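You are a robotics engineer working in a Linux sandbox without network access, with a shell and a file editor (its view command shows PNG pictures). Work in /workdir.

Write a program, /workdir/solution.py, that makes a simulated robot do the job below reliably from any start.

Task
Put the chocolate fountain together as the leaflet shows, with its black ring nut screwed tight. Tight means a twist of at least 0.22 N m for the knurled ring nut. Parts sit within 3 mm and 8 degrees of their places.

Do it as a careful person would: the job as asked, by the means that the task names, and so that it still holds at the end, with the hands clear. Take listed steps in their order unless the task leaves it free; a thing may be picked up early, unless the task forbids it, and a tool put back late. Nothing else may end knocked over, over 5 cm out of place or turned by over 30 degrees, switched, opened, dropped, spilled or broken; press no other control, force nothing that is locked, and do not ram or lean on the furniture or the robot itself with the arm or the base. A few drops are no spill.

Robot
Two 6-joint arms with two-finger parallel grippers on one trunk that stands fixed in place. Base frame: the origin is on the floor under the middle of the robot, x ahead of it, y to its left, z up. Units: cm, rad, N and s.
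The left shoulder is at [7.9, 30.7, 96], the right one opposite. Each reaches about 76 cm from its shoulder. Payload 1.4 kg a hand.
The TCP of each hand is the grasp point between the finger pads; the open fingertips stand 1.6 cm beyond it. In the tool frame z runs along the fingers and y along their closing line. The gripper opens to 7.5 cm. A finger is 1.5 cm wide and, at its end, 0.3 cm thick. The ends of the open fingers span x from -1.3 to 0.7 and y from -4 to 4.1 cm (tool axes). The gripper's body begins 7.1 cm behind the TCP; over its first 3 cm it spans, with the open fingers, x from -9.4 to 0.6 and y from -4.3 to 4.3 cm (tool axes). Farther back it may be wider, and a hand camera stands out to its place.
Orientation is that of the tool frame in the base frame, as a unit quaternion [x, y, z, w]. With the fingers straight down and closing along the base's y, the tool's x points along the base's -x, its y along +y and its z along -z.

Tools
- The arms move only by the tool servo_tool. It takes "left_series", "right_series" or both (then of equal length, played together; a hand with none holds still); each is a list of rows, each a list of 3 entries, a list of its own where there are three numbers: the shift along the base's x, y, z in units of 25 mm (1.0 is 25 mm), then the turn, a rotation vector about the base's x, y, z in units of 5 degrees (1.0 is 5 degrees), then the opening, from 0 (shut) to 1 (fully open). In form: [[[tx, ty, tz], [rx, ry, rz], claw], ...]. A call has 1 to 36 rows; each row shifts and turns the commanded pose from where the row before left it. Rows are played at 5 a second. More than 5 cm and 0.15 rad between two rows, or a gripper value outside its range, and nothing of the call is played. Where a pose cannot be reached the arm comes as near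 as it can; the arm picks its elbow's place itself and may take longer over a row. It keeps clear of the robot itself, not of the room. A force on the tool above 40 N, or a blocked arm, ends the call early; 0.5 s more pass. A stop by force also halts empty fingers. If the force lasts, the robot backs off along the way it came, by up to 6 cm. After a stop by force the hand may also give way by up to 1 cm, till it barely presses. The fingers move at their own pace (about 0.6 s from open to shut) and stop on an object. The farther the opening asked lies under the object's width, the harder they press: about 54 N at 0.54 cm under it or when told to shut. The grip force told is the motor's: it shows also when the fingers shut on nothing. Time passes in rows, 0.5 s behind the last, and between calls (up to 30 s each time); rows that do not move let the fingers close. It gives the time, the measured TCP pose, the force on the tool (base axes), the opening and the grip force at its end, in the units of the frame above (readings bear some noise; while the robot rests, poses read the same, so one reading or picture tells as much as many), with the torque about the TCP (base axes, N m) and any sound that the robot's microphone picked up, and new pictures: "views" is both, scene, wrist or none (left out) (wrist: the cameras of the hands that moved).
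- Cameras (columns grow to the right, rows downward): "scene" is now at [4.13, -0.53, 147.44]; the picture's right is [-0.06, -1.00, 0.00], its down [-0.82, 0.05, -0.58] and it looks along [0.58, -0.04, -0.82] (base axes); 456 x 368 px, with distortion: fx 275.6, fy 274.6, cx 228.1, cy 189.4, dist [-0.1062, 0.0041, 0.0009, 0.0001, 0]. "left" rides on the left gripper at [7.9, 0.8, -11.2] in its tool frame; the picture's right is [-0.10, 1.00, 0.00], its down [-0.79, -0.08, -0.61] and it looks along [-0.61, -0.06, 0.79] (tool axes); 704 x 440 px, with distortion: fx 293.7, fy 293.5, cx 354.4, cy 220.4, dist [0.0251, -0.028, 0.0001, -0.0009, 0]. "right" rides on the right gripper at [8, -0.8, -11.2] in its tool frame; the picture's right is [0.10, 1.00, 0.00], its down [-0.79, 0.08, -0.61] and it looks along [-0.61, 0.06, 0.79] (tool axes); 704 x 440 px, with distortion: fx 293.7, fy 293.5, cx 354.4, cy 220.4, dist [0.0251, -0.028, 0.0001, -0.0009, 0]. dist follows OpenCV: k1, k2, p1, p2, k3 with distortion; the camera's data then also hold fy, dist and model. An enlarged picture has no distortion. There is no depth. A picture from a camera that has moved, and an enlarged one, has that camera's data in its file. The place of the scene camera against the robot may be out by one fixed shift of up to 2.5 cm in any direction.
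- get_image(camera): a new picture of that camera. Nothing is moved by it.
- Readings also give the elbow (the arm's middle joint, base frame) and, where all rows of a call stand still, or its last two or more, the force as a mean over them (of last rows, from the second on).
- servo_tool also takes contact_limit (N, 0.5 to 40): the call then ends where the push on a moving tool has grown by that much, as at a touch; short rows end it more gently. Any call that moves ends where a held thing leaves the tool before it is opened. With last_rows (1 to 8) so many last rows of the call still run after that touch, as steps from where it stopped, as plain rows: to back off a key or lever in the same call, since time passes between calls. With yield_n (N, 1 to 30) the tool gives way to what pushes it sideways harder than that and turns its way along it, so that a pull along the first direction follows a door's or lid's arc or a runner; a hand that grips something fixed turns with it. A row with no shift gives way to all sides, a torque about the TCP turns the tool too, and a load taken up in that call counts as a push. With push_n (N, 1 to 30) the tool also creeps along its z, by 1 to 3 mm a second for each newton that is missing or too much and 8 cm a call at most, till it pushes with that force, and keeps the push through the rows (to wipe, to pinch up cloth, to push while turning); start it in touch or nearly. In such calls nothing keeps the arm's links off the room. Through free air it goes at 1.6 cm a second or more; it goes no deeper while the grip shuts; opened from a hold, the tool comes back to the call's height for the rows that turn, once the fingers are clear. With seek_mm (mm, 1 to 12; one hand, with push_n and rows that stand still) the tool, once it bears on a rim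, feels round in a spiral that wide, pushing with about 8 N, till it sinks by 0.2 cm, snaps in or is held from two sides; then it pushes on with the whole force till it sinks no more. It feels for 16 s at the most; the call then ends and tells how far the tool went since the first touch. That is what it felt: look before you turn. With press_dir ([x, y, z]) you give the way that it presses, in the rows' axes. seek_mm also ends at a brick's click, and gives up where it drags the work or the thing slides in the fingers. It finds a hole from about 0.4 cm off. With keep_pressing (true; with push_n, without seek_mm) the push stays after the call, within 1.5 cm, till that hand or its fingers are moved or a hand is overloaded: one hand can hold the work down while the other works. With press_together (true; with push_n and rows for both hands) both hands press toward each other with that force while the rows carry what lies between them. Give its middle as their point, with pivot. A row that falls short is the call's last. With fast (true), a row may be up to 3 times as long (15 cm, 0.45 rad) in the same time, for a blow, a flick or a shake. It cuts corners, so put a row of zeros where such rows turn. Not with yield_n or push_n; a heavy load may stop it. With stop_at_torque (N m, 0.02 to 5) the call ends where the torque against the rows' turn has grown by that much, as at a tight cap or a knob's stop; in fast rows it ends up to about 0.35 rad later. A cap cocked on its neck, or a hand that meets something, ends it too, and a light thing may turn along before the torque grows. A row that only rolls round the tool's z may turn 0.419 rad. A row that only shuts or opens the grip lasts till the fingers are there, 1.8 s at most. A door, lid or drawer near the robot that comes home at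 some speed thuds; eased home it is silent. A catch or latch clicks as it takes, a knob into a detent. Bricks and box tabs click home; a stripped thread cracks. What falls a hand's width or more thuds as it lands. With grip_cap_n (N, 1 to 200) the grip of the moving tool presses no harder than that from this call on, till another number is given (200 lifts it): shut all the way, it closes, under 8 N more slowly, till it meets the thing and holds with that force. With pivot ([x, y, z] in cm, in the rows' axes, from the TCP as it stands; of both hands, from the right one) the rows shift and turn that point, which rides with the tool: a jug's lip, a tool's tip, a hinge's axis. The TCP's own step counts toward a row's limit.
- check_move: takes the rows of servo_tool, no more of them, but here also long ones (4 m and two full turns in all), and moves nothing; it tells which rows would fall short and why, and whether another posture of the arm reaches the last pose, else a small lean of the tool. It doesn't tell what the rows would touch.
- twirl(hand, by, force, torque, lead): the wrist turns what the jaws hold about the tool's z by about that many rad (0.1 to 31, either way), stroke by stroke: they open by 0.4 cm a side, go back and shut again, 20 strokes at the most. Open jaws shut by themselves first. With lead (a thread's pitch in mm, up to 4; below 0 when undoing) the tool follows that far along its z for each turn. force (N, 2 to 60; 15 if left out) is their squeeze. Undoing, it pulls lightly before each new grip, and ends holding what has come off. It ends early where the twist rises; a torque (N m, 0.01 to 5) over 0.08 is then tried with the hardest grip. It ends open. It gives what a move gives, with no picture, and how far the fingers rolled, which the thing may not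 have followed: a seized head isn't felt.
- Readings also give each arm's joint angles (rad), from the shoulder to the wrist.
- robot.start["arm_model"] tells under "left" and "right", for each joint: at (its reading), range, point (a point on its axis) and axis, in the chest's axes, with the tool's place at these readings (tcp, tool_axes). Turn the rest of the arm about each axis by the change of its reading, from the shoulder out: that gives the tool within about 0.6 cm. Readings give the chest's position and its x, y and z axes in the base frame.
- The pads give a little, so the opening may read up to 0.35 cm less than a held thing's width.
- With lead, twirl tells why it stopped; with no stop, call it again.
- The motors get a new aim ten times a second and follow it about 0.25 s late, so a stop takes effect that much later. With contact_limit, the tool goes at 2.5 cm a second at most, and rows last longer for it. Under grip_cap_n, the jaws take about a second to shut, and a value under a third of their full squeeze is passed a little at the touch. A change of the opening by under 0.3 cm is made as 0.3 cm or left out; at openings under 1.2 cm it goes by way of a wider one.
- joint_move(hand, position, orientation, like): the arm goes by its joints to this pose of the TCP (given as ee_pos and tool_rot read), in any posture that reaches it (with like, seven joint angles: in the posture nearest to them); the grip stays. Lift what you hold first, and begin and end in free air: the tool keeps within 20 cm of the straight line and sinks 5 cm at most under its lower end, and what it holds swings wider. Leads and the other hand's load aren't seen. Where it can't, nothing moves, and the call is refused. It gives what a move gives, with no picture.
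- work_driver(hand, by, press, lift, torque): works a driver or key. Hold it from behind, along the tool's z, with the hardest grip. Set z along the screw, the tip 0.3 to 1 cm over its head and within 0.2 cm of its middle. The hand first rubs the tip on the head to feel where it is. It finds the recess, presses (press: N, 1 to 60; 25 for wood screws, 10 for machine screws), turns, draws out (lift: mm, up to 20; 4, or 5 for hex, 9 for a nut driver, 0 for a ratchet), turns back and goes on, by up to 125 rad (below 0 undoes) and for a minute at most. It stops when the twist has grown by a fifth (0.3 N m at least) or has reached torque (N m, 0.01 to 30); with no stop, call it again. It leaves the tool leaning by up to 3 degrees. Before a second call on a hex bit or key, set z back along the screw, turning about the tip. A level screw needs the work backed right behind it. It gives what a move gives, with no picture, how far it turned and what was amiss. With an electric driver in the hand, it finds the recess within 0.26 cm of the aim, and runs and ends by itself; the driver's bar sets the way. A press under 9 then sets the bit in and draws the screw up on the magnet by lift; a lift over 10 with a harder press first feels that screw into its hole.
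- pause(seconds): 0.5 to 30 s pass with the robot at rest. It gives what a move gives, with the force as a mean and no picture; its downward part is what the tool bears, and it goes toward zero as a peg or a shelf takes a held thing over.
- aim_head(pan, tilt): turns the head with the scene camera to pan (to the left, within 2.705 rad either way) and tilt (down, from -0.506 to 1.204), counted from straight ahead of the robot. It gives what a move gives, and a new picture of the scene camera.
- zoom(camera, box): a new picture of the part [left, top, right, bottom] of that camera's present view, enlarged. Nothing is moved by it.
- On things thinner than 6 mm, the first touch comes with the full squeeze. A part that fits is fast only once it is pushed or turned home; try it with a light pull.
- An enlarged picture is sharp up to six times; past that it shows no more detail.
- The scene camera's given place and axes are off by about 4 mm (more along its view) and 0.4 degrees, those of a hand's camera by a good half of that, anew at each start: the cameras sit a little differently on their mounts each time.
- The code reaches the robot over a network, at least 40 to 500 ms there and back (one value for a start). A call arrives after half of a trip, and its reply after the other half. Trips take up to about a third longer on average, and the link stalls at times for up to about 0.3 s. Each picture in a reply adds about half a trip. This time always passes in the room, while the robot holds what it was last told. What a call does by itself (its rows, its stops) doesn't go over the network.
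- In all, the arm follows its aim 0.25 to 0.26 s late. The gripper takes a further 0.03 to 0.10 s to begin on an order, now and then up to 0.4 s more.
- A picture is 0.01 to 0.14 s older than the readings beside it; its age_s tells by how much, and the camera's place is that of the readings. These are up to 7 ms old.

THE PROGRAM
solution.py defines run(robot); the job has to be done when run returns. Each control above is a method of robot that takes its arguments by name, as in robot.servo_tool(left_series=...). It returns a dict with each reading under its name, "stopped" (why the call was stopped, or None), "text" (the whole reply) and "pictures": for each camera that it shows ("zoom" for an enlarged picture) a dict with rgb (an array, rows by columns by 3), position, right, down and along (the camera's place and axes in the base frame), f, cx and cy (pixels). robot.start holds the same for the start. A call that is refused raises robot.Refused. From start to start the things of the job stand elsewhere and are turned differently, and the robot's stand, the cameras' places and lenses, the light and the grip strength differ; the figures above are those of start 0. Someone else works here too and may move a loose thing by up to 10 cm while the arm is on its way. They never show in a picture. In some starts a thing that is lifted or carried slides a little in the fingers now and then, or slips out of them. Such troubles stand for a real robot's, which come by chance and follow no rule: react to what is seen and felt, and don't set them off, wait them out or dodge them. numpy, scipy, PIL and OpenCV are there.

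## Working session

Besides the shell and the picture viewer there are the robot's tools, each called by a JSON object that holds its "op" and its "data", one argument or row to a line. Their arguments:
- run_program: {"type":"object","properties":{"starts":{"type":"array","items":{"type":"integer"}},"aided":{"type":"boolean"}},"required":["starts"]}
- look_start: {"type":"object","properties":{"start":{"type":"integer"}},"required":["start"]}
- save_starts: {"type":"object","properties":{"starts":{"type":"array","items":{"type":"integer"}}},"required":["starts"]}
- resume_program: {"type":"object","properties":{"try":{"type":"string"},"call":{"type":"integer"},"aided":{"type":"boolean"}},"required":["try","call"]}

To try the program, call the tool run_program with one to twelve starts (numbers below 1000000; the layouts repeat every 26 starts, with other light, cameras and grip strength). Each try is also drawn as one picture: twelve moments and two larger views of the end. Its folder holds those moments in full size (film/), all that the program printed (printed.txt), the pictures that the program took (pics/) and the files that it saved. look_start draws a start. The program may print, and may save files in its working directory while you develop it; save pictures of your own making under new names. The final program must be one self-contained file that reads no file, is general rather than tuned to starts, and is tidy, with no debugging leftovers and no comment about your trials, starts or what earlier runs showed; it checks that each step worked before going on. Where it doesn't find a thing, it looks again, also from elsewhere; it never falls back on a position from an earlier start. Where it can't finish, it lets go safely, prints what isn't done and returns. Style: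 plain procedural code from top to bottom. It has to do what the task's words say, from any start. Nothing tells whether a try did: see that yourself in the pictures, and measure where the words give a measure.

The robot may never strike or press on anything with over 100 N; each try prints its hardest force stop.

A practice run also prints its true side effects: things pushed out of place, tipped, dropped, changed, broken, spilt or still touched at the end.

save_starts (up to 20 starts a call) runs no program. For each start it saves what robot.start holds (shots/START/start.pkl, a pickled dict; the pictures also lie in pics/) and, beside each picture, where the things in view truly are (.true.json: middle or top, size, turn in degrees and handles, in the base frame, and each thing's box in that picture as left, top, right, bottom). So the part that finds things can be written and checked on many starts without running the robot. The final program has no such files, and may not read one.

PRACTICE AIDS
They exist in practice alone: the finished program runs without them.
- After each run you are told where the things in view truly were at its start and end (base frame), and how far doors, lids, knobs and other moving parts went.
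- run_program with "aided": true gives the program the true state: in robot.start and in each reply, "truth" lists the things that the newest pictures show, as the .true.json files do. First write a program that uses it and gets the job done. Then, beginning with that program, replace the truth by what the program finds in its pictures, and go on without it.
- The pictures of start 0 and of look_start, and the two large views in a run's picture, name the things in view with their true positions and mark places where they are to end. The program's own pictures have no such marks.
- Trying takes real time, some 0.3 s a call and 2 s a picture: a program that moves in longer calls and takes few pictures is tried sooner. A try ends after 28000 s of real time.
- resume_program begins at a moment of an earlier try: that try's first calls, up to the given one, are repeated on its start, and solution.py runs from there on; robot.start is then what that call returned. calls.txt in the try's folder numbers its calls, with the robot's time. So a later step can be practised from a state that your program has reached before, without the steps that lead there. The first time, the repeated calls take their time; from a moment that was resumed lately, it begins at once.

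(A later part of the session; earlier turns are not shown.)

```bash
cd /workdir && cat src/c_vision.py src/d_state.py
```

```text
# ---------------------------------------------------------------- edges of the parts

def face_normals(profile):
    step = np.roll(profile, -1, 0) - profile
    return unit(np.c_[step[:, 1], -step[:, 0]])


def hidden(name, points, eye):
    """Which points the part hides from the eye (all in the part's frame)."""
    profile = PROFILE[name][:, :2]
    normal, side, ray = face_normals(profile), np.roll(profile, -1, 0) - profile, eye - points
    nr, nz, level = normal[:, :1], normal[:, 1:], (normal * profile).sum(1)[:, None]
    u, w = level - nz * points[:, 2], -nz * ray[:, 2]
    a = nr ** 2 * (ray[:, :2] ** 2).sum(1) - w * w + 1e-12
    b = nr ** 2 * (points[:, :2] * ray[:, :2]).sum(1) - u * w
    c = nr ** 2 * (points[:, :2] ** 2).sum(1) - u * u
    root = np.sqrt(np.maximum(b * b - a * c, 0))
    t = np.stack([(-b - root) / a, (-b + root) / a])
    r = np.hypot(points[:, 0] + t * ray[:, 0], points[:, 1] + t * ray[:, 1])
    z = points[:, 2] + t * ray[:, 2]
    share = ((r - profile[:, :1]) * side[:, :1] + (z - profile[:, 1:]) * side[:, 1:]) / (side ** 2).sum(1)[:, None]
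    return ((t > 1e-4) & (t < 1) & (share >= 0) & (share <= 1) & (np.abs(nr * r + nz * z - level) < 2e-3)).any((0, 1))


def flight_radius(z):
    return np.interp(z, [FLIGHT["taper"], FLIGHT["end"]], [RADIUS["auger"], 0.5]) * (z > FLIGHT["start"] - 0.2)


def behind_flight(points, eye):
    """Which points the auger's screw flight hides."""
    q = points + np.linspace(0.25, 4.5, 18)[:, None, None] * unit(eye - points)
    phase = (q[..., 2] - FLIGHT["start"]) / FLIGHT["pitch"] - np.unwrap(np.arctan2(q[..., 1], q[..., 0]), axis=0) / (2 * np.pi)
    inside = np.hypot(q[..., 0], q[..., 1]) < flight_radius(q[..., 2])
    return ((np.diff(np.floor(phase), axis=0) != 0) & inside[1:]).any(0)


def edges(name, eye, step):
    """Points and tangents on the edges that the eye sees, in the part's frame."""
    profile = PROFILE[name]
    normal = face_normals(profile)
    reach, bearing = np.hypot(eye[0], eye[1]), np.arctan2(eye[1], eye[0])
    found = []
    for i, (r, z, sharp) in enumerate(profile):
        if sharp:
            e = ring(np.linspace(0, 2 * np.pi, int(np.clip(2 * np.pi * r / step, 12, 150)), endpoint=False))
            m = unit(normal[i] + normal[i - 1])
            found.append((r * e + z * UP, np.cross(UP, e), m[0] * e + m[1] * UP))
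        dr, dz = profile[(i + 1) % len(profile), :2] - (r, z)
        nr, nz = normal[i]
        count = int(min(np.hypot(dr, dz) / step, 80))
        if nr > 0.05 and count and name != "nut" and abs(nr * r + nz * (z - eye[2])) < nr * reach:
            s = (np.arange(count)[:, None] + 0.5) / count
            for e in ring(bearing + np.array([-1, 1]) * np.arccos((nr * r + nz * (z - eye[2])) / (nr * reach))):
                found.append(((r + s * dr) * e + (z + s * dz) * UP, 0 * s + unit(dr * e + dz * UP), 0 * s + nr * e + nz * UP))
    if name == "auger":
        z = np.arange(FLIGHT["start"], 13.2, max(step, 0.2) / 3.5)
        e = ring(2 * np.pi * (z - FLIGHT["start"]) / FLIGHT["pitch"])
        rim = flight_radius(z)[:, None] * e + z[:, None] * UP
        tangent = unit(np.gradient(rim, axis=0))
        for face in (-1, 1):
            seen = (((eye - rim) * e).sum(1) > 0) | (face * (eye - rim)[:, 2] > 0)
            found.append(((rim + face * FLIGHT["thick"] / 2 * UP)[seen], tangent[seen], e[seen]))
    points, tangents, normals = (np.concatenate(column) for column in zip(*found))
    seen = ~hidden(name, points + 0.02 * normals, eye)
    if name == "auger":
        seen &= ~behind_flight(points, eye)
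    points, tangents = points[seen], tangents[seen]
    if name == "nut":
        phase = LOBES * np.arctan2(points[:, 1:2], points[:, :1])
        radial = points * (1, 1, 0)
        points = points + LOBE_DEPTH * np.cos(phase) * radial
        tangents = unit(tangents - LOBE_DEPTH * LOBES * np.sin(phase) * unit(radial))
    return points, tangents


# ---------------------------------------------------------------- finding a part in a picture

def make_view(picture):
    axes = Rotation.from_matrix(np.column_stack([picture["right"], picture["down"], picture["along"]])).as_matrix()
    image = cv2.GaussianBlur(16 * np.sqrt(picture["rgb"].astype(np.float32) + 8), (0, 0), 0.8)
    return dict(pose=(np.array(picture["position"], float), axes), image=image, mask=np.zeros(image.shape[:2], np.uint8),
                rgb=picture["rgb"],  #dbg
                focal=np.array([picture["f"], picture.get("fy", picture["f"])]), flow={},
                centre=np.array([picture["cx"], picture["cy"]]), dist=np.array(picture.get("dist", np.zeros(5))))


def project(view, points, pose=None):
    local = inward(pose or view["pose"], points)
    depth = np.maximum(local[..., 2], 0.5)
    x, y = local[..., 0] / depth, local[..., 1] / depth
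    k1, k2, p1, p2 = view["dist"][:4]
    if k1:
        r2 = np.minimum(x * x + y * y, 2.2)
        gain = 1 + k1 * r2 + k2 * r2 * r2
        x, y = x * gain + 2 * p1 * x * y + p2 * (r2 + 2 * x * x), y * gain + p1 * (r2 + 2 * y * y) + 2 * p2 * x * y
    return np.stack([x, y], -1) * view["focal"] + view["centre"]


def visible_edges(name, pose, view, others, spacing):
    """Edge points that show past the others (posed in the part's frame): their places, pixels and normals."""
    eye = inward(pose, view["pose"][0])
    points, tangents = edges(name, eye, spacing * np.linalg.norm(eye - HEIGHT[name] / 2 * UP) / view["focal"][0])
    world = outward(pose, points)
    pixels = project(view, world)
    seen = (pixels > 3).all(1) & (pixels < np.array(view["mask"].shape[::-1]) - 4).all(1)
    seen &= inward(view["pose"], world)[:, 2] > 3
    seen[seen] = view["mask"][pixels[seen, 1].astype(int), pixels[seen, 0].astype(int)] == 0
    for other, where in others.items():
        seen[seen] = ~hidden(other, inward(where, points[seen]), inward(where, eye))
    along = unit(project(view, world[seen] + 0.01 * tangents[seen] @ pose[1].T) - pixels[seen])
    return points[seen], pixels[seen], np.c_[-along[:, 1], along[:, 0]]


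def edge_flow(view, shrink):
    """Edge directions as doubled angles, so that they add up whichever side is the brighter."""
    if shrink not in view["flow"]:
        gx, gy = cv2.Sobel(view["image"], -1, 1, 0) / 8, cv2.Sobel(view["image"], -1, 0, 1) / 8
        flow = np.dstack([(gx * gx - gy * gy).mean(2), 2 * (gx * gy).mean(2)]) / ((gx * gx + gy * gy).mean(2) + 9)[..., None]
        flow[view["mask"] > 0] = 0
        view["flow"][shrink] = cv2.GaussianBlur(flow, (0, 0), 0.6 * shrink)[::shrink, ::shrink]
    return view["flow"][shrink]


def slide(name, pose, view, others, reach, shrink):
    """The best shift of the part across the picture, up to reach, and its score."""
    points, pixels, normals = visible_edges(name, pose, view, others, 3 + 1.5 * shrink)
    if len(points) < 12:
        return -1.0, pose
    depth = inward(view["pose"], outward(pose, points.mean(0)))[2]
    pad = int(min(np.ceil(reach * view["focal"][0] / depth / shrink), 150))
    cells = np.round(pixels / shrink).astype(int)
    low, high = cells.min(0), cells.max(0) + 1
    stencil = np.zeros((high[1] - low[1], high[0] - low[0], 2), np.float32)
    np.add.at(stencil, (cells[:, 1] - low[1], cells[:, 0] - low[0]),
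              np.c_[normals[:, 0] ** 2 - normals[:, 1] ** 2, 2 * normals[:, 0] * normals[:, 1]])
    flow = cv2.copyMakeBorder(edge_flow(view, shrink), pad, pad + 2, pad, pad + 2, cv2.BORDER_CONSTANT)
    score = cv2.matchTemplate(flow[low[1]:high[1] + 2 * pad, low[0]:high[0] + 2 * pad], stencil, cv2.TM_CCORR)
    best = np.array(np.unravel_index(score.argmax(), score.shape))[::-1] - pad
    return score.max() / (len(points) + 10), shifted(pose, view["pose"][1][:, :2] @ (best * shrink * depth / view["focal"]))


def cross_edges(view, pixels, normals, reach):
    """Offsets and strengths of the picture's edges along each normal."""
    steps = np.arange(-reach - 1.5, reach + 1.6, 0.5)
    lines = pixels[:, None] + steps[:, None] * normals[:, None]
    along = np.c_[-normals[:, 1], normals[:, 0]][:, None]
    colour = sum(cv2.remap(view["image"], (lines + k * along).astype(np.float32), None, cv2.INTER_CUBIC,
                           borderMode=cv2.BORDER_REPLICATE) for k in (-4, -2, 0, 2, 4)) / 5
    slope = np.linalg.norm(colour[:, 2:] - colour[:, :-2], axis=2) / np.sqrt(3)
    a, b, c = slope[:, :-2], slope[:, 1:-1], slope[:, 2:]
    peak = (b > a) & (b >= c)
    return steps[2:-2] + 0.25 * peak * (a - c) / np.minimum(a - 2 * b + c, -1e-6), peak * b * b / (b * b + 4)


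def refine(name, pose, view, others, guess, spread, reaches=(6, 4, 3, 2, 2)):
    """Draw the part's edges onto those of the picture, held lightly to a guess with the covariance spread."""
    prior = np.linalg.inv(spread)
    for reach in reaches:
        points, pixels, normals = visible_edges(name, pose, view, others, 5)
        if len(points) < 12:
            return dict(pose=guess, score=0.0, count=0)
        offset, strength = cross_edges(view, pixels, normals, reach + 1)
        pull = np.stack([((project(view, outward(pose, points + 0.01 * e)) - pixels) * normals).sum(1) / 0.01
                         for e in np.eye(3)], 1)
        jacobian = np.c_[pull, np.cross(points, pull)]
        twist, back, rows = np.zeros(6), twist_to(pose, guess), np.arange(len(points))
        for width in np.geomspace(reach / 2, reach / 4, 5):
            weight = strength / (1 + ((offset - (jacobian @ twist)[:, None]) / width) ** 2) ** 2
            chosen = weight.argmax(1)
            weight, target = weight[rows, chosen], offset[rows, chosen]
            weighted = jacobian.T * weight / (2 * width) ** 2
            twist = np.linalg.solve(weighted @ jacobian + prior, weighted @ target + prior @ back)
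        pose = nudge(pose, twist)
    error = np.linalg.inv(weighted @ jacobian + np.diag([1e-2] * 3 + [1.0] * 3))
    return dict(pose=pose, score=weight.sum() / (len(points) + 10), count=len(points), middle=points.mean(0),
                size=np.linalg.norm(pixels.std(0)), error=error, rest=error @ weighted @ (target - jacobian @ twist))


def ladder(limit, step):
    count = int(np.ceil(limit / step - 0.5))
    return np.arange(-count, count + 1) * step


def locate(name, pose, view, others, spread):
    """Search for a part round a guessed pose, as far as the covariance spread suggests."""
    middle = on_axis(pose, HEIGHT[name] / 2)
    distance = np.linalg.norm(middle - view["pose"][0])
    sight = (middle - view["pose"][0]) / distance
    lever = pose[1] @ np.c_[np.eye(3), np.cross(np.eye(3), HEIGHT[name] / 2 * UP).T]
    wander = lever @ spread @ lever.T
    depth = 2.5 * np.sqrt(sight @ wander @ sight)
    reach = 0.1 + 2.5 * np.sqrt(np.trace(wander) - sight @ wander @ sight)
    lean, spin = 2.5 * np.sqrt(max(spread[3, 3], spread[4, 4])), 2.5 * np.sqrt(spread[5, 5])
    size = max(RADIUS[name], HEIGHT[name] / 2) * view["focal"][0] / distance
    shrink = int(np.clip(size * min(max(lean, 0.5 * depth / distance), 0.2) / 4, 2, 8))
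    grain = shrink / size
    spins = {"auger": ladder(min(spin, 2.8), 0.7), "nut": ladder(min(spin, 0.2), 0.17)}.get(name, [0.0])
    tilts = [(x, y, 0) for x in ladder(lean, 3 * grain) for y in ladder(lean, 3 * grain) if np.hypot(x, y) < lean + 1.5 * grain]
    trials = []
    for rotation in [pose[1] @ turn(tilt) @ turn(roll * UP) for tilt in tilts for roll in spins]:
        for far in ladder(depth, 2 * grain * distance):
            trial = middle + far * sight - HEIGHT[name] / 2 * rotation[:, 2], rotation
            trials.append(slide(name, trial, view, others, reach, shrink))
    trials.sort(key=lambda trial: -trial[0])
    starts = [pose] + [trial for _, trial in trials[:4]]
    if name == "column":
        starts += [shifted(starts[1], (rise - inward(pose, starts[1][0])[2]) * pose[1][:, 2])
                   for rise in ladder(0.3 + 2.5 * np.sqrt(spread[2, 2]), 0.3)]
    best = max((refine(name, start, view, others, pose, 4 * spread) for start in starts),
               key=lambda match: (match["score"] - 0.1) * (match["count"] + 10))
    return refine(name, best["pose"], view, others, pose, 4 * spread, (4, 3, 2, 2))


# ---------------------------------------------------------------- what is known of arms and parts

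# One Kalman filter holds six joint offsets and a shift for each arm, and a nudge for each part.
SLOT = {hand: slice(9 * i, 9 * i + 9) for i, hand in enumerate(HANDS)}
SLOT |= {name: slice(18 + 6 * i, 24 + 6 * i) for i, name in enumerate(PROFILE)}
ARM_ERROR = np.array([0.03] * 6 + [0.5] * 3)
ARM_DRIFT = np.array([0.004] * 6 + [0.07] * 3)


def new_job(robot):
    size = SLOT["crown"].stop
    job = SimpleNamespace(robot=robot, x=np.zeros(size), cov=np.zeros((size, size)), anchor={}, parent={},
                          read={}, joints={}, width={}, claw={hand: 1.0 for hand in HANDS}, lens={}, table=None,
                          calibrated=set(), spots=[], taken=None)
    take_readings(job, robot.start)
    job.seen_at = dict(job.joints)
    for camera, picture in robot.start["pictures"].items():
        view = make_view(picture)
        mount = compose(invert(job.read[camera]), view["pose"]) if camera in HANDS else view["pose"]
        job.lens[camera] = view | dict(pose=mount)
    doubt_world(job, 1.4)
    return job


def doubt_world(job, amount):
    """Allow for the scene camera being off by about so much, which shifts all that it sees alike."""
    shift = np.zeros((len(job.x), 3))
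    for hand in HANDS:
        shift[SLOT[hand]][6:] = np.eye(3)
    for name in job.anchor:
        if job.parent[name] is None:
            shift[SLOT[name]][:3] = job.anchor[name][1].T
    job.cov += amount ** 2 * shift @ shift.T


def take_readings(job, reply):
    job.reply = reply
    for hand in HANDS:
        job.read[hand] = np.array(reply[hand + "_ee_pos"]), Rotation.from_quat(reply[hand + "_tool_rot"]).as_matrix()
        job.joints[hand], job.width[hand] = arm_joints(hand, job.read[hand])[0], reply[hand + "_grip_width"]


def put(job, name, parent, pose, spread):
    """Start afresh with a part: its pose on its parent (a hand, the base or None) and the covariance of that."""
    job.anchor[name], job.parent[name] = pose, parent
    job.x[SLOT[name]] = job.cov[SLOT[name]] = job.cov[:, SLOT[name]] = 0
    job.cov[SLOT[name], SLOT[name]] = spread


def loosen(job, name, across, along, lean, spin=0.0, height=0.0):
    """Allow for a part having moved by about so much."""
    job.cov[SLOT[name], SLOT[name]] += doubt(across, along, lean, spin, height)


def local_pose(job, name, x=None):
    return nudge(job.anchor[name], (job.x if x is None else x)[SLOT[name]])


def pose_of(job, name, x=None):
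    """The true pose of a tool or a part."""
    x = job.x if x is None else x
    if name in HANDS:
        return shifted(arm_chain(name, job.joints[name] + x[SLOT[name]][:6])[1], x[SLOT[name]][6:])
    if job.parent[name] is None:
        return local_pose(job, name, x)
    return compose(pose_of(job, job.parent[name], x), local_pose(job, name, x))


def eye_of(job, camera, x=None):
    mount = job.lens[camera]["pose"]
    return compose(pose_of(job, camera, x), mount) if camera in HANDS else mount


def read_joints(job, hand, tool):
    """The joint readings at which the tool truly has this pose, and their slack (rad, or tenths of the cm left to reach)."""
    error = job.x[SLOT[hand]]
    q, spare = arm_joints(hand, shifted(tool, -error[6:]))
    q -= error[:6]
    wrist = (WRIST_LIMITS - np.abs(q[3:])).min() * np.cos(q[4])
    return q, min(spare / 10, (q[2] - 0.2) / 2, 2.7 - q[2], q[1] + 1.0, wrist)


def held_by(job, hand):
    return next((name for name, parent in job.parent.items() if parent == hand), None)


def assembly(job):
    """The base and what sits on it, from the top down."""
    return [name for name in PROFILE if name == "base" or job.parent.get(name) == "base"][::-1]


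def sensitivity(job, camera, name):
    """How the part's pose before the camera changes with the filter's state."""
    def relative(x):
        return compose(invert(eye_of(job, camera, x)), pose_of(job, name, x))

    jacobian, now = np.zeros((6, len(job.x))), relative(job.x)
    for key in {camera, name, job.parent[name]} & set(SLOT):
        for i in range(SLOT[key].start, SLOT[key].stop):
            jacobian[:, i] = twist_to(now, relative(job.x + 1e-4 * (np.arange(len(job.x)) == i))) / 1e-4
    return jacobian


def spread_of(job, camera, name):
    jacobian = sensitivity(job, camera, name)
    return jacobian @ job.cov @ jacobian.T + doubt(0.02, 0.02, 0.003, 0.003)


def sighting(match, eye, name):
    """The pose before the camera that a match gives, and its covariance with the errors that all its edges share."""
    sight = match["middle"] - inward(match["pose"], eye[0])
    error = match["error"] + doubt(0.015, 0.015, 0.004, 0.02, match["middle"][2])
    error[:3, :3] += np.outer(sight, sight) * (0.002 ** 2 + (0.25 / match["size"]) ** 2)
    if name == "auger":
        screw = np.r_[0, 0, FLIGHT["pitch"] / (2 * np.pi), 0, 0, 1]
        error += np.outer(screw, screw) * 0.2 ** 2
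    if name == "column" and inward(match["pose"], eye[0])[2] < HEIGHT[name] + 2:
        error[2, 2] += 0.3 ** 2  # without its dark mouth, little tells how high it stands
    return compose(invert(eye), nudge(match["pose"], match["rest"])), error


def absorb(job, camera, name, seen, error):
    """Update the filter with a sighting, unless it lies too far from what is known."""
    before = job.x.copy()
    for _ in range(3):
        jacobian = sensitivity(job, camera, name)
        surprise = twist_to(pose_of(job, name), compose(eye_of(job, camera), seen)) + jacobian @ (job.x - before)
        weight = np.linalg.inv(jacobian @ job.cov @ jacobian.T + error)
        gain = job.cov @ jacobian.T @ weight
        job.x = before + gain @ surprise
    job.odd = np.sqrt(surprise @ weight @ surprise)  #dbg
    if surprise @ weight @ surprise > 6 ** 2:
        job.x = before
        return False
    job.cov -= gain @ jacobian @ job.cov
    job.cov = (job.cov + job.cov.T) / 2
    return True


# ---------------------------------------------------------------- looking

def outline(name, pose):
    """Points round the rims of a part."""
    circle = ring(np.linspace(0, 2 * np.pi, 16, endpoint=False))
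    corners = [(RADIUS[name], 2), (RADIUS[name], 12), (1, 0), (0.5, HEIGHT[name])] if name == "auger" else PROFILE[name]
    return outward(pose, np.concatenate([corner[0] * circle + corner[1] * UP for corner in corners]))


def mask_arms(job, camera, view):
    cube = box((-1, 1), (-1, 1), (-1, 1)).reshape(-1, 3)
    for hand in HANDS:
        tool, blocks = pose_of(job, hand), hand_blocks(job.width[hand]).reshape(-1, 8, 3)
        shapes = [outward(tool, block[:, None] + 0.25 * cube) for block in blocks[:3 if camera == hand else None]]
        if camera != hand:
            error = job.x[SLOT[hand]]
            places = arm_chain(hand, job.joints[hand] + error[:6])[0] + error[6:]
            shapes += [places[i:i + 2, None] + 3.2 * cube for i in range(3)]
        for points in (shape.reshape(-1, 3) for shape in shapes):
            if inward(view["pose"], points)[:, 2].min() > (0 if camera == hand else 2):
                pixels = np.clip(project(view | dict(dist=np.zeros(5)) if camera == hand else view, points), -2e4, 2e4)
                cv2.fillConvexPoly(view["mask"], cv2.convexHull(pixels.astype(np.int32)), 1)


def enlarge(job, camera, corner, size):
    """An enlarged view of a part of the picture, with the arms masked out."""
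    reply = job.robot.zoom(camera=camera, box=[int(round(v)) for v in np.r_[corner, corner + size]])
    view = make_view(reply["pictures"]["zoom"]) | dict(pose=eye_of(job, camera))
    mask_arms(job, camera, view)
    return view


def snapshot(job, camera, points):
    """An enlarged view of these points; None if they lie outside the picture."""
    lens, eye = job.lens[camera], eye_of(job, camera)
    full = np.array(lens["mask"].shape[::-1])
    pixels = project(lens, points[inward(eye, points)[:, 2] > 2], eye)
    if not ((pixels > 0) & (pixels < full)).all(1).any():
        return None
    low, high = np.maximum(pixels.min(0), 0), np.minimum(pixels.max(0), full)
    size = full * np.clip(((high - low) / full).max(), 1 / 6 if camera == "scene" else 0.4, 1)
    return enlarge(job, camera, np.clip((low + high - size) / 2, 0, full - size), size)


def neighbours(job, name, eye):
    """The parts that may stand between the eye and this one, posed in its frame."""
    def cone(part):
        ray = on_axis(pose_of(job, part), HEIGHT[part] / 2) - eye
        return unit(ray), np.arctan2(np.hypot(RADIUS[part], HEIGHT[part] / 2), 0.8 * np.linalg.norm(ray))

    back, (sight, width) = invert(pose_of(job, name)), cone(name)
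    return {other: compose(back, pose_of(job, other)) for other in job.anchor
            if other != name and angle(sight, cone(other)[0]) < width + cone(other)[1]}


def look(job, camera, names, framed=None, least=0.3):
    """Take a picture of the framed parts and learn from it where the named ones are. Gives those that were found."""
    for hand in HANDS:
        # The farther an arm is from where it was last seen, the less its known errors hold.
        moved = np.linalg.norm(job.joints[hand] - job.seen_at[hand])
        job.cov[SLOT[hand], SLOT[hand]] += np.diag(ARM_DRIFT ** 2) * min(moved, 1.5)
    job.seen_at = dict(job.joints)
    points = []
    for name in framed or names:
        margin = 0.5 + 2 * np.sqrt(np.diag(spread_of(job, camera, name))[:3].max())
        points += [outline(name, pose_of(job, name)) + margin * way for way in np.r_[np.eye(3), -np.eye(3)]]
    view = snapshot(job, camera, np.concatenate(points))
    found = []
    for name in names if view else []:
        view["pose"] = eye_of(job, camera)
        others = neighbours(job, name, view["pose"][0])
        match = locate(name, pose_of(job, name), view, others, spread_of(job, camera, name))
        job.odd, job.was = 0, pose_of(job, name)  #dbg
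        if match["score"] > least and absorb(job, camera, name, *sighting(match, view["pose"], name)):
            found.append(name)
        note_match(job, camera, name, view, match, others, name in found)  #dbg
    return found
```

```bash
cd /workdir && cat src/e_motion.py src/f_find.py
```

```text
# ---------------------------------------------------------------- moving

def distance_map(name):
    """Distance to a part's surface over its half cross-section, in cells of 1 mm from 6 cm under it."""
    free = np.ones((290, 160), np.uint8)
    cv2.fillPoly(free, [np.int32(np.round(10 * (PROFILE[name][:, :2] + (0, 6))))], 0)
    if name == "auger":
        free[80:190, :14] = 0
    if name == "base":
        free[70:100, :84] = 0
    return cv2.distanceTransform(free, cv2.DIST_L2, 5) / 10


DISTANCE = {name: distance_map(name) for name in PROFILE}


def surroundings(job, *left_out):
    return {name: pose_of(job, name) for name in job.anchor if name not in left_out and job.parent[name] not in HANDS}


def clearance(points, obstacles):
    """The least distance of the points from the parts, counted up to 6 cm."""
    least = 6.0
    for name, pose in obstacles.items():
        local = inward(pose, points)
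        rows = np.clip(10 * local[:, 2] + 60.5, 0, 289).astype(int)
        columns = np.minimum(10 * np.hypot(local[:, 0], local[:, 1]) + 0.5, 159).astype(int)
        least = min(least, DISTANCE[name][rows, columns].min())
    return least


def body_clearance(job, points):
    """The least distance of the points from the platform that the arms stand on."""
    return np.maximum(points[:, 0] - 17, points[:, 2] - job.table - 18).min()


def play(job, hand, aims, still=2, start=None, **options):
    """Run the tool through these poses, given as they are read, then let it come to rest."""
    rows, last = [], start or job.read[hand]
    for aim in aims:
        rows.append([list((aim[0] - last[0]) / 2.5), list(np.degrees(turn_vector(aim[1] @ last[1].T)) / 5), job.claw[hand]])
        last = aim
    rows += [[[0, 0, 0], [0, 0, 0], job.claw[hand]]] * still
    for first in range(0, len(rows), 36):
        take_readings(job, job.robot.servo_tool(**{hand + "_series": rows[first:first + 36]}, views="none", **options))
        note_move(job, hand, last, len(rows))  #dbg
        if job.reply["stopped"] and not options:
            raise Trouble(f"the {hand} arm was stopped: {job.reply['stopped']}")
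        if "out of reach" in job.reply["text"]:
            raise Trouble(f"the {hand} arm fell short")
        if job.reply["stopped"]:
            return False
    return True


def between(hand, a, b, pace=1.0):
    """Joint angles from a to b in steps that one row can take."""
    tools = [arm_chain(hand, a + share * (b - a))[1] for share in np.linspace(0, 1, 7)]
    steps = np.array([twist_to(*pair) for pair in zip(tools, tools[1:])])
    rows = 6 * max(np.linalg.norm(steps[:, :3], axis=1).max() / 3.2, np.linalg.norm(steps[:, 3:], axis=1).max() / 0.11)
    return list(np.linspace(a, b, int(np.ceil(rows / pace + 1e-6)) + 1)[1:])


def glide(job, hand, tool, start=None, pace=0.4, **options):
    """Move the tool straight to a true pose; with a start, by the step from there, wherever the tool stands."""
    start = start or pose_of(job, hand)
    twist = twist_to(start, tool)
    count = int(np.ceil(max(np.linalg.norm(twist[:3]) / 3.2, np.linalg.norm(twist[3:]) / 0.11) / pace + 1e-6))
    path = [read_joints(job, hand, nudge(start, twist * i / count)) for i in range(count + 1)]
    if min(slack for _, slack in path[1:]) < 0.01:
        raise Trouble(f"the {hand} arm cannot reach there")
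    aims = [arm_chain(hand, q)[1] for q, _ in path]
    return play(job, hand, aims[1:], start=aims[0], **options)


def settle(job, hand, tool, within=0.12):
    """Move to a true pose and take out what the soft joints leave over."""
    for again in range(3):
        error = twist_to(pose_of(job, hand), tool)
        if again and np.linalg.norm(error[:3]) > 1.6:
            raise Trouble(f"something is in the way of the {hand} hand")
        if np.linalg.norm(error[:3]) < within and np.linalg.norm(error[3:]) < within / 8:
            return
        glide(job, hand, tool)


def within_reach(job, hand, tools):
    """The first of these poses that the tool can take."""
    for tool in tools:
        if read_joints(job, hand, tool)[1] > 0.04:
            return tool
    raise Trouble(f"the {hand} arm cannot reach there")


def set_claw(job, hand, width):
    job.claw[hand] = float(np.clip(width / 7.5, 0, 1))
    play(job, hand, [], 4)


def way_out(job, hand, tool, height):
    """Joint angles that lift the tool to a height and draw it back from the leaflet behind the base."""
    inwards = unit((shoulder(hand) - tool[0]) * (1, 1, 0))
    rise = max(height - tool[0][2], 0)
    while rise > 0 and read_joints(job, hand, shifted(tool, rise * UP))[1] < 0.05:
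        rise -= 1
    path = [shifted(tool, max(rise, 0) * share * UP) for share in (0.5, 1)]
    limit = pose_of(job, "base")[0][0] + 12
    for back in range(0, 30):
        via = shifted(tool, max(height - tool[0][2], 0) * UP + back * inwards)
        if via[0][0] < limit and read_joints(job, hand, via)[1] > 0.05:
            path.append(via)
            break
    return [read_joints(job, hand, pose)[0] for pose in path]


def travel(job, hand, tool):
    """Take the tool to a true pose on the lowest way that keeps it and its load clear of everything."""
    goal, slack = read_joints(job, hand, tool)
    if slack < 0.01:
        raise Trouble(f"the {hand} arm cannot reach there")
    load, error, obstacles = held_by(job, hand), job.x[SLOT[hand]], surroundings(job)
    points = np.concatenate([hand_points(job.width[hand])] + ([outline(load, local_pose(job, load))] if load else []))

    def room(q):
        world = outward(shifted(arm_chain(hand, q + error[:6])[1], error[6:]), points)
        return min(clearance(world, obstacles), world[:, 2].min() - job.table - 2, body_clearance(job, world))

    start = pose_of(job, hand)
    ends, routes = (room(job.joints[hand]), room(goal)), []
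    for height in min(start[0][2], tool[0][2]) + np.arange(0, 40, 4):
        stops = [job.joints[hand]] + way_out(job, hand, start, height) + way_out(job, hand, tool, height)[::-1] + [goal]
        path = [q for a, b in zip(stops, stops[1:]) if np.abs(a - b).max() > 1e-4 for q in between(hand, a, b, 0.8 if load else 1)]
        tools = [arm_chain(hand, q)[1] for q in path or [goal]]
        wanted = [min(4, *(have + 0.4 * np.linalg.norm(aim[0] - end[0]) for have, end in
                           zip(ends, (job.read[hand], tools[-1])))) for aim in tools]
        short = max(want - room(q) for want, q in zip(wanted, path or [goal]))
        routes.append((short, tools))
        if short < 0.5:
            break
    short, tools = min(routes, key=lambda route: route[0])
    note(job, "travel", hand, "height %.0f short %.1f ends %.1f %.1f" % (height, short, *ends))  #dbg
    if short > 2.5:
        raise Trouble(f"no free way for the {hand} arm")
    play(job, hand, tools)


def park_pose(hand):
    return np.array([16.0, 58.0 * SIDE[hand], 105.0]), tool_axes(1.2 * SIDE[hand], 0.35)


def park(job, hand):
    """Take a hand out of the scene camera's view, but keep a load over the table, where it came from."""
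    if held_by(job, hand):
        travel(job, hand, within_reach(job, hand, [shifted(job.taken, rise * UP) for rise in (8, 5, 3)]))
    elif np.linalg.norm(pose_of(job, hand)[0] - park_pose(hand)[0]) > 8:
        travel(job, hand, park_pose(hand))


def unfold(job):
    """From the start, swing both arms out of the scene camera's view."""
    for hand in HANDS:
        path = between(hand, job.joints[hand], arm_joints(hand, park_pose(hand))[0])
        play(job, hand, [arm_chain(hand, q)[1] for q in path])


# ---------------------------------------------------------------- searching the table

SQUAT = ("nut", "crown", "large tier", "medium tier", "small tier")


def leans(tilt, count):
    return [turn(tilt * way) for way in ring(np.arange(count) * 2 * np.pi / count)]


def stances(name, thorough):
    """Ways a part may rest: upright or, if it is squat, propped on the edge of a board."""
    if name not in SQUAT:
        return [np.eye(3)]
    return [np.eye(3)] + (leans(0.18, 6) + leans(0.36, 12) if thorough else leans(0.27, 6))


def spots_near(middle, radius):
    """A grid of places within reach of an arm."""
    spots = [middle + (x, y, 0) for x in ladder(radius, 6) for y in ladder(radius, 6) if np.hypot(x, y) < radius + 3]
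    return np.array([spot for spot in spots if spot[0] > 17 and min(np.hypot(*(spot - shoulder(hand))[:2]) for hand in HANDS) < 80])


def survey(job, spots):
    """Enlarged scene views that together show what stands on these spots."""
    lens, views = job.lens["scene"], []
    low, high = project(lens, spots - (7, 0, 0)), project(lens, spots + (4, 0, 16))
    full = np.array(lens["mask"].shape[::-1])
    pixels = np.clip(np.concatenate([low, high, low + 20, low - 20]), 0, full)
    size, first, last = full / 3, pixels.min(0), pixels.max(0)
    counts = np.ceil(np.maximum(last - first - size, 0) / (0.62 * size)).astype(int) + 1
    for x in np.linspace(first[0], last[0] - size[0], counts[0]):
        for y in np.linspace(first[1], last[1] - size[1], counts[1]):
            views.append(enlarge(job, "scene", np.clip((x, y), 0, full - size), size))
    return views


def best_view(views, point):
    return min(views, key=lambda view: np.abs(project(view, point) / view["mask"].shape[::-1] - 0.5).max())


def at_level(name, pose, eye, level):
    """The pose moved along the line of sight till the part's lowest point lies at the level."""
    sight = on_axis(pose, HEIGHT[name] / 2) - eye
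    return shifted(pose, sight * (level - outline(name, pose)[:, 2].min()) / sight[2])


def vague(name):
    return doubt(0.5, 0.6, 0.07 if name in SQUAT else 0.015, 1.2 if name in ("auger", "nut") else 0.003, HEIGHT[name] / 2)


def overlaps(job, name, pose):
    """Whether a part at this pose would stand where another is known to be."""
    sight = unit(on_axis(pose, HEIGHT[name] / 2) - job.lens["scene"]["pose"][0])
    core = on_axis(pose, HEIGHT[name] / 2) + np.linspace(-2, 2, 5)[:, None] * sight
    return any(np.hypot(*inward(where, core)[:, :2].T).min() < 0.8 * max(RADIUS[name], RADIUS[other])
               and -2 < inward(where, core[2])[2] < HEIGHT[other] + 2 for other, where in surroundings(job, name).items())


def candidates(name, views, spots, thorough):
    """The likeliest poses of a part that rests near the spots, best first, each with its score."""
    hits = []
    for spot in spots:
        view = best_view(views, spot + HEIGHT[name] / 2 * UP)
        for rotation in stances(name, thorough):
            guess = at_level(name, (spot, rotation), view["pose"][0], spot[2])
            score, pose = slide(name, guess, view, {}, 3.6, 2 if RADIUS[name] < 4.5 else 3)
            hits.append((score, at_level(name, pose, view["pose"][0], spot[2])))
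    picked = []
    for _, pose in sorted(hits, key=lambda hit: -hit[0]):
        if len(picked) < (20 if thorough else 5) and all(np.linalg.norm(pose[0] - other[0]) > 2.5 for other in picked):
            picked.append(pose)
    matches = [locate(name, pose, best_view(views, on_axis(pose, HEIGHT[name] / 2)), {}, vague(name)) for pose in picked]
    return sorted(((match["score"], match["pose"]) for match in matches if match["score"] > 0.25), key=lambda hit: -hit[0])


def confirm(job, name, pose):
    """Whether a close view shows a loose part at about this pose. If not, it is forgotten."""
    put(job, name, None, pose, vague(name))
    if look(job, "scene", [name], least=0.36):
        return True
    del job.anchor[name], job.parent[name]
    return False


def search(job, names, spots):
    """Look for loose parts near the spots, the surest first."""
    views = survey(job, spots)
    for thorough in (False, True):
        hits = [(score, name, pose) for name in names if name not in job.anchor
                for score, pose in candidates(name, views, spots, thorough)]
        note(job, "hits", *["%s %.2f (%.0f,%.0f)" % (n[:5], s, *p[0][:2]) for s, n, p in hits if s > 0.3])  #dbg
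        for _, name, pose in sorted(hits, key=lambda hit: -hit[0]):
            if name not in job.anchor and not overlaps(job, name, pose):
                confirm(job, name, pose)


def base_in_sight(job):
    return bool({"base", "basin"} & set(look(job, "scene", assembly(job), least=0.36)))


def search_base(job, spots):
    """Look for the base near the spots, or for the basin once that covers it."""
    mark, rise = ("basin", SEAT["basin"][0]) if "basin" in assembly(job) else ("base", 0)
    last = job.anchor.get("base")
    for _, pose in candidates(mark, survey(job, spots), spots + rise * UP, False):
        note(job, "base hit %.2f" % _, np.round(pose[0], 1))  #dbg
        put(job, "base", None, raised(pose, -rise), vague("base"))
        if base_in_sight(job):
            job.table = job.table or pose_of(job, "base")[0][2]
            return True
        put(job, "base", None, last or pose, vague("base"))
    return False


def aim_head(job, pan, tilt):
    take_readings(job, job.robot.aim_head(pan=pan, tilt=tilt))
    job.lens["scene"] = make_view(job.reply["pictures"]["scene"])
    doubt_world(job, 0.4)


def glances(job):
    """Yield once as the head stands, then once for each of a few other ways to turn it."""
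    yield
    pan, tilt = job.robot.start["head pan, tilt"]
    for left, down in ((0.3, 0), (-0.3, 0), (0, -0.25), (0, 0)):
        aim_head(job, pan + left, tilt + down)
        yield


def find_base(job):
    """See that the base is where it was, else search for it."""
    if job.table:
        loosen(job, "base", 0.2, 0.02, 0.001)
        if base_in_sight(job):
            return
    middle = np.array([shoulder("left")[0] + 40, 0, job.table or shoulder("left")[2] - 22])
    spots = np.concatenate([spots_near(middle + level * UP, 42) for level in ([0] if job.table else ladder(12, 4))])
    if not any(search_base(job, spots) for _ in glances(job)):
        raise Trouble("the base is not to be seen")
    if "basin" not in assembly(job):
        job.spots += [(pose_of(job, "base")[0] + 5 * way, np.eye(3)) for way in ring(np.arange(6) * np.pi / 3)]


def find_parts(job, wanted):
    """See that the loose parts are where they were, else search for them: nearby, then all over the table."""
    last = {name: pose_of(job, name) for name in SEAT if name in job.anchor and job.parent[name] is None}
    for name in [name for name, pose in last.items() if not confirm(job, name, pose)]:
        search(job, [name], spots_near(np.r_[last[name][0][:2], job.table + 0.5], 15))
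    everywhere = spots_near(np.array([shoulder("left")[0] + 40, 0, job.table + 0.5]), 70)
    for _ in glances(job):
        missing = [name for name in SEAT if name not in job.anchor and (name == wanted or name not in last)]
        if missing:
            search(job, missing, everywhere)
        if all(name in job.anchor for name in missing):
            break
    for name in last.keys() - job.anchor.keys():
        put(job, name, None, last[name], vague(name))
    if any(name not in job.anchor for name in missing):
        raise Trouble("not to be seen: " + ", ".join(name for name in missing if name not in job.anchor))
```

```bash
cd /workdir && cat src/g_plan.py src/z_dev.py e10.py
```

```text
# ---------------------------------------------------------------- choosing a grip

# Height of the fingertips on the part, its width there, and the least, best and greatest tilt of the fingers.
GRIP = {"basin": (2.25, 0.3, (0.2, 0.35, 0.9)), "nut": (0.4, 5.7, (0.0, 0.0, 0.9)), "auger": (13.6, 1.0, (0.3, 0.8, 1.2)),
        "column": (12.0, 3.5, (0.6, 1.0, 1.45)), "large tier": (2.45, 4.35, (0.5, 0.9, 1.0)),
        "medium tier": (2.45, 4.35, (0.4, 0.85, 1.0)), "small tier": (2.45, 4.35, (0.3, 0.8, 1.0)),
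        "crown": (1.9, 5.5, (0.2, 0.7, 1.0))}
# Height of each part on the base: in its seat, and where it first meets what it goes onto.
SEAT = {"basin": (6.2, 8.6), "nut": (6.59, 8.6), "auger": (6.2, 8.6), "column": (6.2, 21.9), "large tier": (10.4, 21.5),
        "medium tier": (13.6, 21.5), "small tier": (16.8, 21.5), "crown": (21.0, 22.4)}


def grip_pose(name, tilt, side):
    """The tool's pose in the frame of the part. The basin is held by its wall, on that side."""
    axes = turn([-0.075 * side, 0, 0]) @ tool_axes(0, tilt)
    return np.array([0, 8.7 * side, GRIP[name][0] + np.cos(tilt) + 0.8 * np.sin(tilt)]) - axes @ PAD, axes


def opening(name):
    return min(GRIP[name][1] + 2.6, 7.5)


def backed(tool, distance):
    return shifted(tool, -distance * tool[1][:, 2])


def raised(pose, height):
    return on_axis(pose, height), pose[1]


def entry(name):
    return SEAT[name][1] - SEAT[name][0]


def seat_pose(job, name):
    if "tier" in name or name == "crown":
        return raised(pose_of(job, "column"), SEAT[name][0] - SEAT["column"][0])
    return raised(pose_of(job, "base"), SEAT[name][0])


def tool_for(pose, grip, heading):
    """The pose of a tool that points to the heading and, with this grip, has its part at the pose."""
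    return compose(upright(pose, heading - heading_of(grip[1])), grip)


def merit(job, hand, name, grip, pose, heading, rise, obstacles):
    """How well the hand can work on a part at the pose and up to rise above it: 2 at best, under 0 if it cannot."""
    tool = tool_for(pose, grip, heading)
    q, slack = read_joints(job, hand, tool)
    if slack > 0.06:
        slack = min(slack, *(read_joints(job, hand, other)[1] for other in (backed(tool, 4), shifted(tool, rise * UP))))
    if slack < 0.06:
        return slack - 1.06
    shape = hand_points(opening(name))
    points = np.concatenate([outward(tool, shape), outward(backed(tool, 4), shape)])
    lowest = min(outline(name, pose)[:, 2].min(), job.table + 1.5)
    room = min(clearance(points + 0.6 * UP * (inward(tool, points)[:, 2:] > -1), obstacles),
               body_clearance(job, points), 5 * (points[:, 2].min() - lowest) + 0.4,
               outward(tool, shape[shape[:, 2] < -5])[:, 2].min() - job.table - 2.2)
    if room < 0.6:
        return room / 10 - 0.1
    return max(min(slack / 0.35, 1) + min(room / 2, 1) - 0.15 * q[4] ** 2 - 0.05 * q[5] ** 2, 0.01)


def best_heading(job, hand, name, grip, pose, rise, obstacles):
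    away = pose[0] - shoulder(hand)
    return max((merit(job, hand, name, grip, pose, heading, rise, obstacles), heading)
               for heading in np.arctan2(away[1], away[0]) + ladder(1.8, 0.2))


def plan_grip(job, name, pose, goal, rise):
    """The best way to take a part at the pose and set it down at the goal from rise above. None if there is none."""
    obstacles, plans = surroundings(job, name), []
    least, best, most = GRIP[name][2]
    for hand in HANDS:
        for tilt in np.linspace(least, most, 7):
            for side in (1, -1) if name == "basin" else (0,):
                grip = grip_pose(name, tilt, side)
                take, heading = best_heading(job, hand, name, grip, pose, 3, obstacles)
                leave = best_heading(job, hand, name, grip, goal, rise, obstacles)[0] if take > 0 else -1
                if leave > 0:
                    plans.append((min(take, leave) + 0.2 * (take + leave) - 0.6 * abs(tilt - best), (hand, grip, heading)))
    return max(plans, key=lambda plan: plan[0])[1] if plans else None


def free_spots(job, name):
    """Flat places where something has stood and this part has room now, the roomiest first."""
    obstacles = surroundings(job, name)
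    rooms = [min(clearance(outline(name, raised(spot, lift)), obstacles) for lift in (0, 3, 6, 9)) for spot in job.spots]
    return [job.spots[i] for i in np.argsort(np.negative(rooms), kind="stable") if rooms[i] > 2]


def plan_way(job, name):
    """A grip that gets a part to its seat or, failing that, to a spot from which another grip does; and that spot."""
    pose, seat, rise = pose_of(job, name), seat_pose(job, name), entry(name) + 2
    plan = plan_grip(job, name, pose, seat, rise)
    if plan:
        return plan, None
    for spot in free_spots(job, name):
        plan = plan_grip(job, name, spot, seat, rise) and plan_grip(job, name, pose, spot, 3)
        if plan:
            return plan, spot
    raise Trouble(f"no hand can bring the {name} to its seat")


import os, pickle, time, traceback
NAMES = {"fountain base": "base", "fountain basin": "basin", "knurled ring nut": "nut", "fountain auger": "auger", "fountain column": "column",
         "large fountain tier": "large tier", "medium fountain tier": "medium tier", "small fountain tier": "small tier", "fountain crown": "crown"}
DBG = dict(n=0, moves=False, truth={})


LOG = []


def log(*words, end="\n"):
    with open("log.txt", "a") as f:
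        f.write(" ".join(str(w) for w in words) + end)


def note(job, *words):
    log("%5.0f" % job.reply["time_s"], *words)
    if words[0] in ("TROUBLE", "FINAL"):
        print("%5.0f" % job.reply["time_s"], *words)


def note_step(job, hand, name, goal, tag=""):
    t = twist_to(goal, upright(pose_of(job, name), 0))
    note(job, "   step" + tag, np.round(t[:3], 2).tolist(), "%.1fdeg" % np.degrees(np.hypot(*t[3:5])), job.reply.get(hand + "_mean force"))


def summary(job):
    print("sim %.0f s, looks %d" % (job.reply["time_s"], DBG["n"]))


def note_move(job, hand, last, rows):
    DBG["calls"] = DBG.get("calls", 0) + 1
    if DBG["moves"] or job.reply["stopped"]:
        e = twist_to(last, job.read[hand])
        note(job, "   move", hand[0], rows, np.round(job.read[hand][0] - last[0], 2), np.round(np.degrees(e[3:]), 1), job.reply[hand + "_contact_force"], job.reply["stopped"] or "")
    for line in job.reply["text"].split("\n"):
        if not line.startswith(("time_s", "left_", "right_", "chest", "head", "left joints", "right joints")) and line.strip():
            note(job, "   TEXT", line[:200])


def note_grip(job, name, grip):
    real = invert(local_pose(job, name))
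    real = compose(upright((np.zeros(3), np.eye(3)), heading_of(grip[1]) - heading_of(real[1])), real)
    note(job, "in hand", np.round(real[0] - grip[0], 2), np.round(np.degrees(turn_vector(real[1] @ grip[1].T)), 1))


def note_match(job, camera, name, view, match, others, ok):
    if not match["count"]:
        return
    key = id(view)
    if DBG.get("key") is not view:
        DBG["n"] += 1
        DBG["key"] = view
        im = (255 * (view["rgb"] / 255) ** 0.8).astype(np.uint8)[..., ::-1].copy()
        im[view["mask"] > 0] = im[view["mask"] > 0] * 0.75 + np.array([50, 0, 0])
        DBG["im"] = im
        os.makedirs("dbg", exist_ok=True)
        pickle.dump(dict(camera=camera, pose=view["pose"], focal=view["focal"], centre=view["centre"], rgb=cv2.imencode(".png", view["rgb"])[1], mask=cv2.imencode(".png", view["mask"])[1],
                         parts={n: pose_of(job, n) for n in job.anchor}, parent=dict(job.parent), name=name, guess=job.was, others=others), open("dbg/%03d.pkl" % DBG["n"], "wb"))
        log("%5.0f" % job.reply["time_s"], "look %d %s:" % (DBG["n"], camera[0]), end="")
    else:
        log("          ", end="")
    for u in visible_edges(name, match["pose"], view, others, 8)[1]:
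        cv2.circle(DBG["im"], (int(u[0] * 16), int(u[1] * 16)), 14, (0, 255, 0) if ok else (0, 0, 255), -1, cv2.LINE_AA, 4)
    os.makedirs("dbg", exist_ok=True)
    cv2.imwrite("dbg/%03d.jpg" % DBG["n"], DBG["im"])
    t = twist_to(job.was, match["pose"])
    log(" %s s%.2f n%d odd%.1f d%.2f %.1fdeg %s" % (name[:5], match["score"], match["count"], job.odd, np.linalg.norm(t[:3]), np.degrees(np.linalg.norm(t[3:5])), "" if ok else "REJECTED"))


def check_found(job):
    T = {NAMES[t["name"]]: t for t in job.robot.get_image(camera="scene").get("truth", []) if t["name"] in NAMES}
    E = {n: on_axis(pose_of(job, n), HEIGHT[n] / 2) - T[n]["centre"] for n in T if n in job.anchor}
    if E:
        m = np.median(list(E.values()), 0)
        note(job, "FOUND off", np.round(m, 1), *["%s %.1f%s" % (n[:5], np.linalg.norm(e - m), "/t%.0f-%d" % (np.degrees(angle(pose_of(job, n)[1][:, 2], UP)), T[n]["tilt"]) if T[n]["tilt"] or angle(pose_of(job, n)[1][:, 2], UP) > .03 else "") for n, e in E.items()])


def save(job, tag):
    d = dict(vars(job))
    d.pop("robot")
    d["lens"] = {k: {a: b for a, b in v.items() if a not in ("image", "rgb")} for k, v in d["lens"].items()}
    pickle.dump(d, open("job_%s.pkl" % tag.replace(" ", ""), "wb"))
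    note(job, "SAVED", tag)


def load(robot, path):
    job = SimpleNamespace(robot=robot, **pickle.load(open(path, "rb")))
    if "left_ee_pos" in robot.start:
        take_readings(job, robot.start)
    job.seen_at = getattr(job, "seen_at", dict(job.joints))
    return job


def truths(job):
    out = {NAMES[t["name"]]: t for t in job.robot.get_image(camera="scene")["truth"] if t["name"] in NAMES}
    note(job, "TRUTH", *["%s %s t%s y%s" % (n[:5], t["centre"], t["tilt"], t["yaw"]) for n, t in out.items() if n == "base" or job.parent[n]])
    return out


def rep(job, hand, tag, name="nut"):
    note(job, tag, "h %.3f" % heading_of(pose_of(job, hand)[1]), np.round(inward(seat_pose(job, name), pose_of(job, name)[0]), 2), job.reply.get(hand + "_mean force", job.reply[hand + "_contact_force"]), job.reply[hand + "_torque"], job.width[hand])
def run(robot):
    job = load(robot, "/workdir/runs/022_start9/job_9.pkl")
    persist(job, mount, "nut")
```

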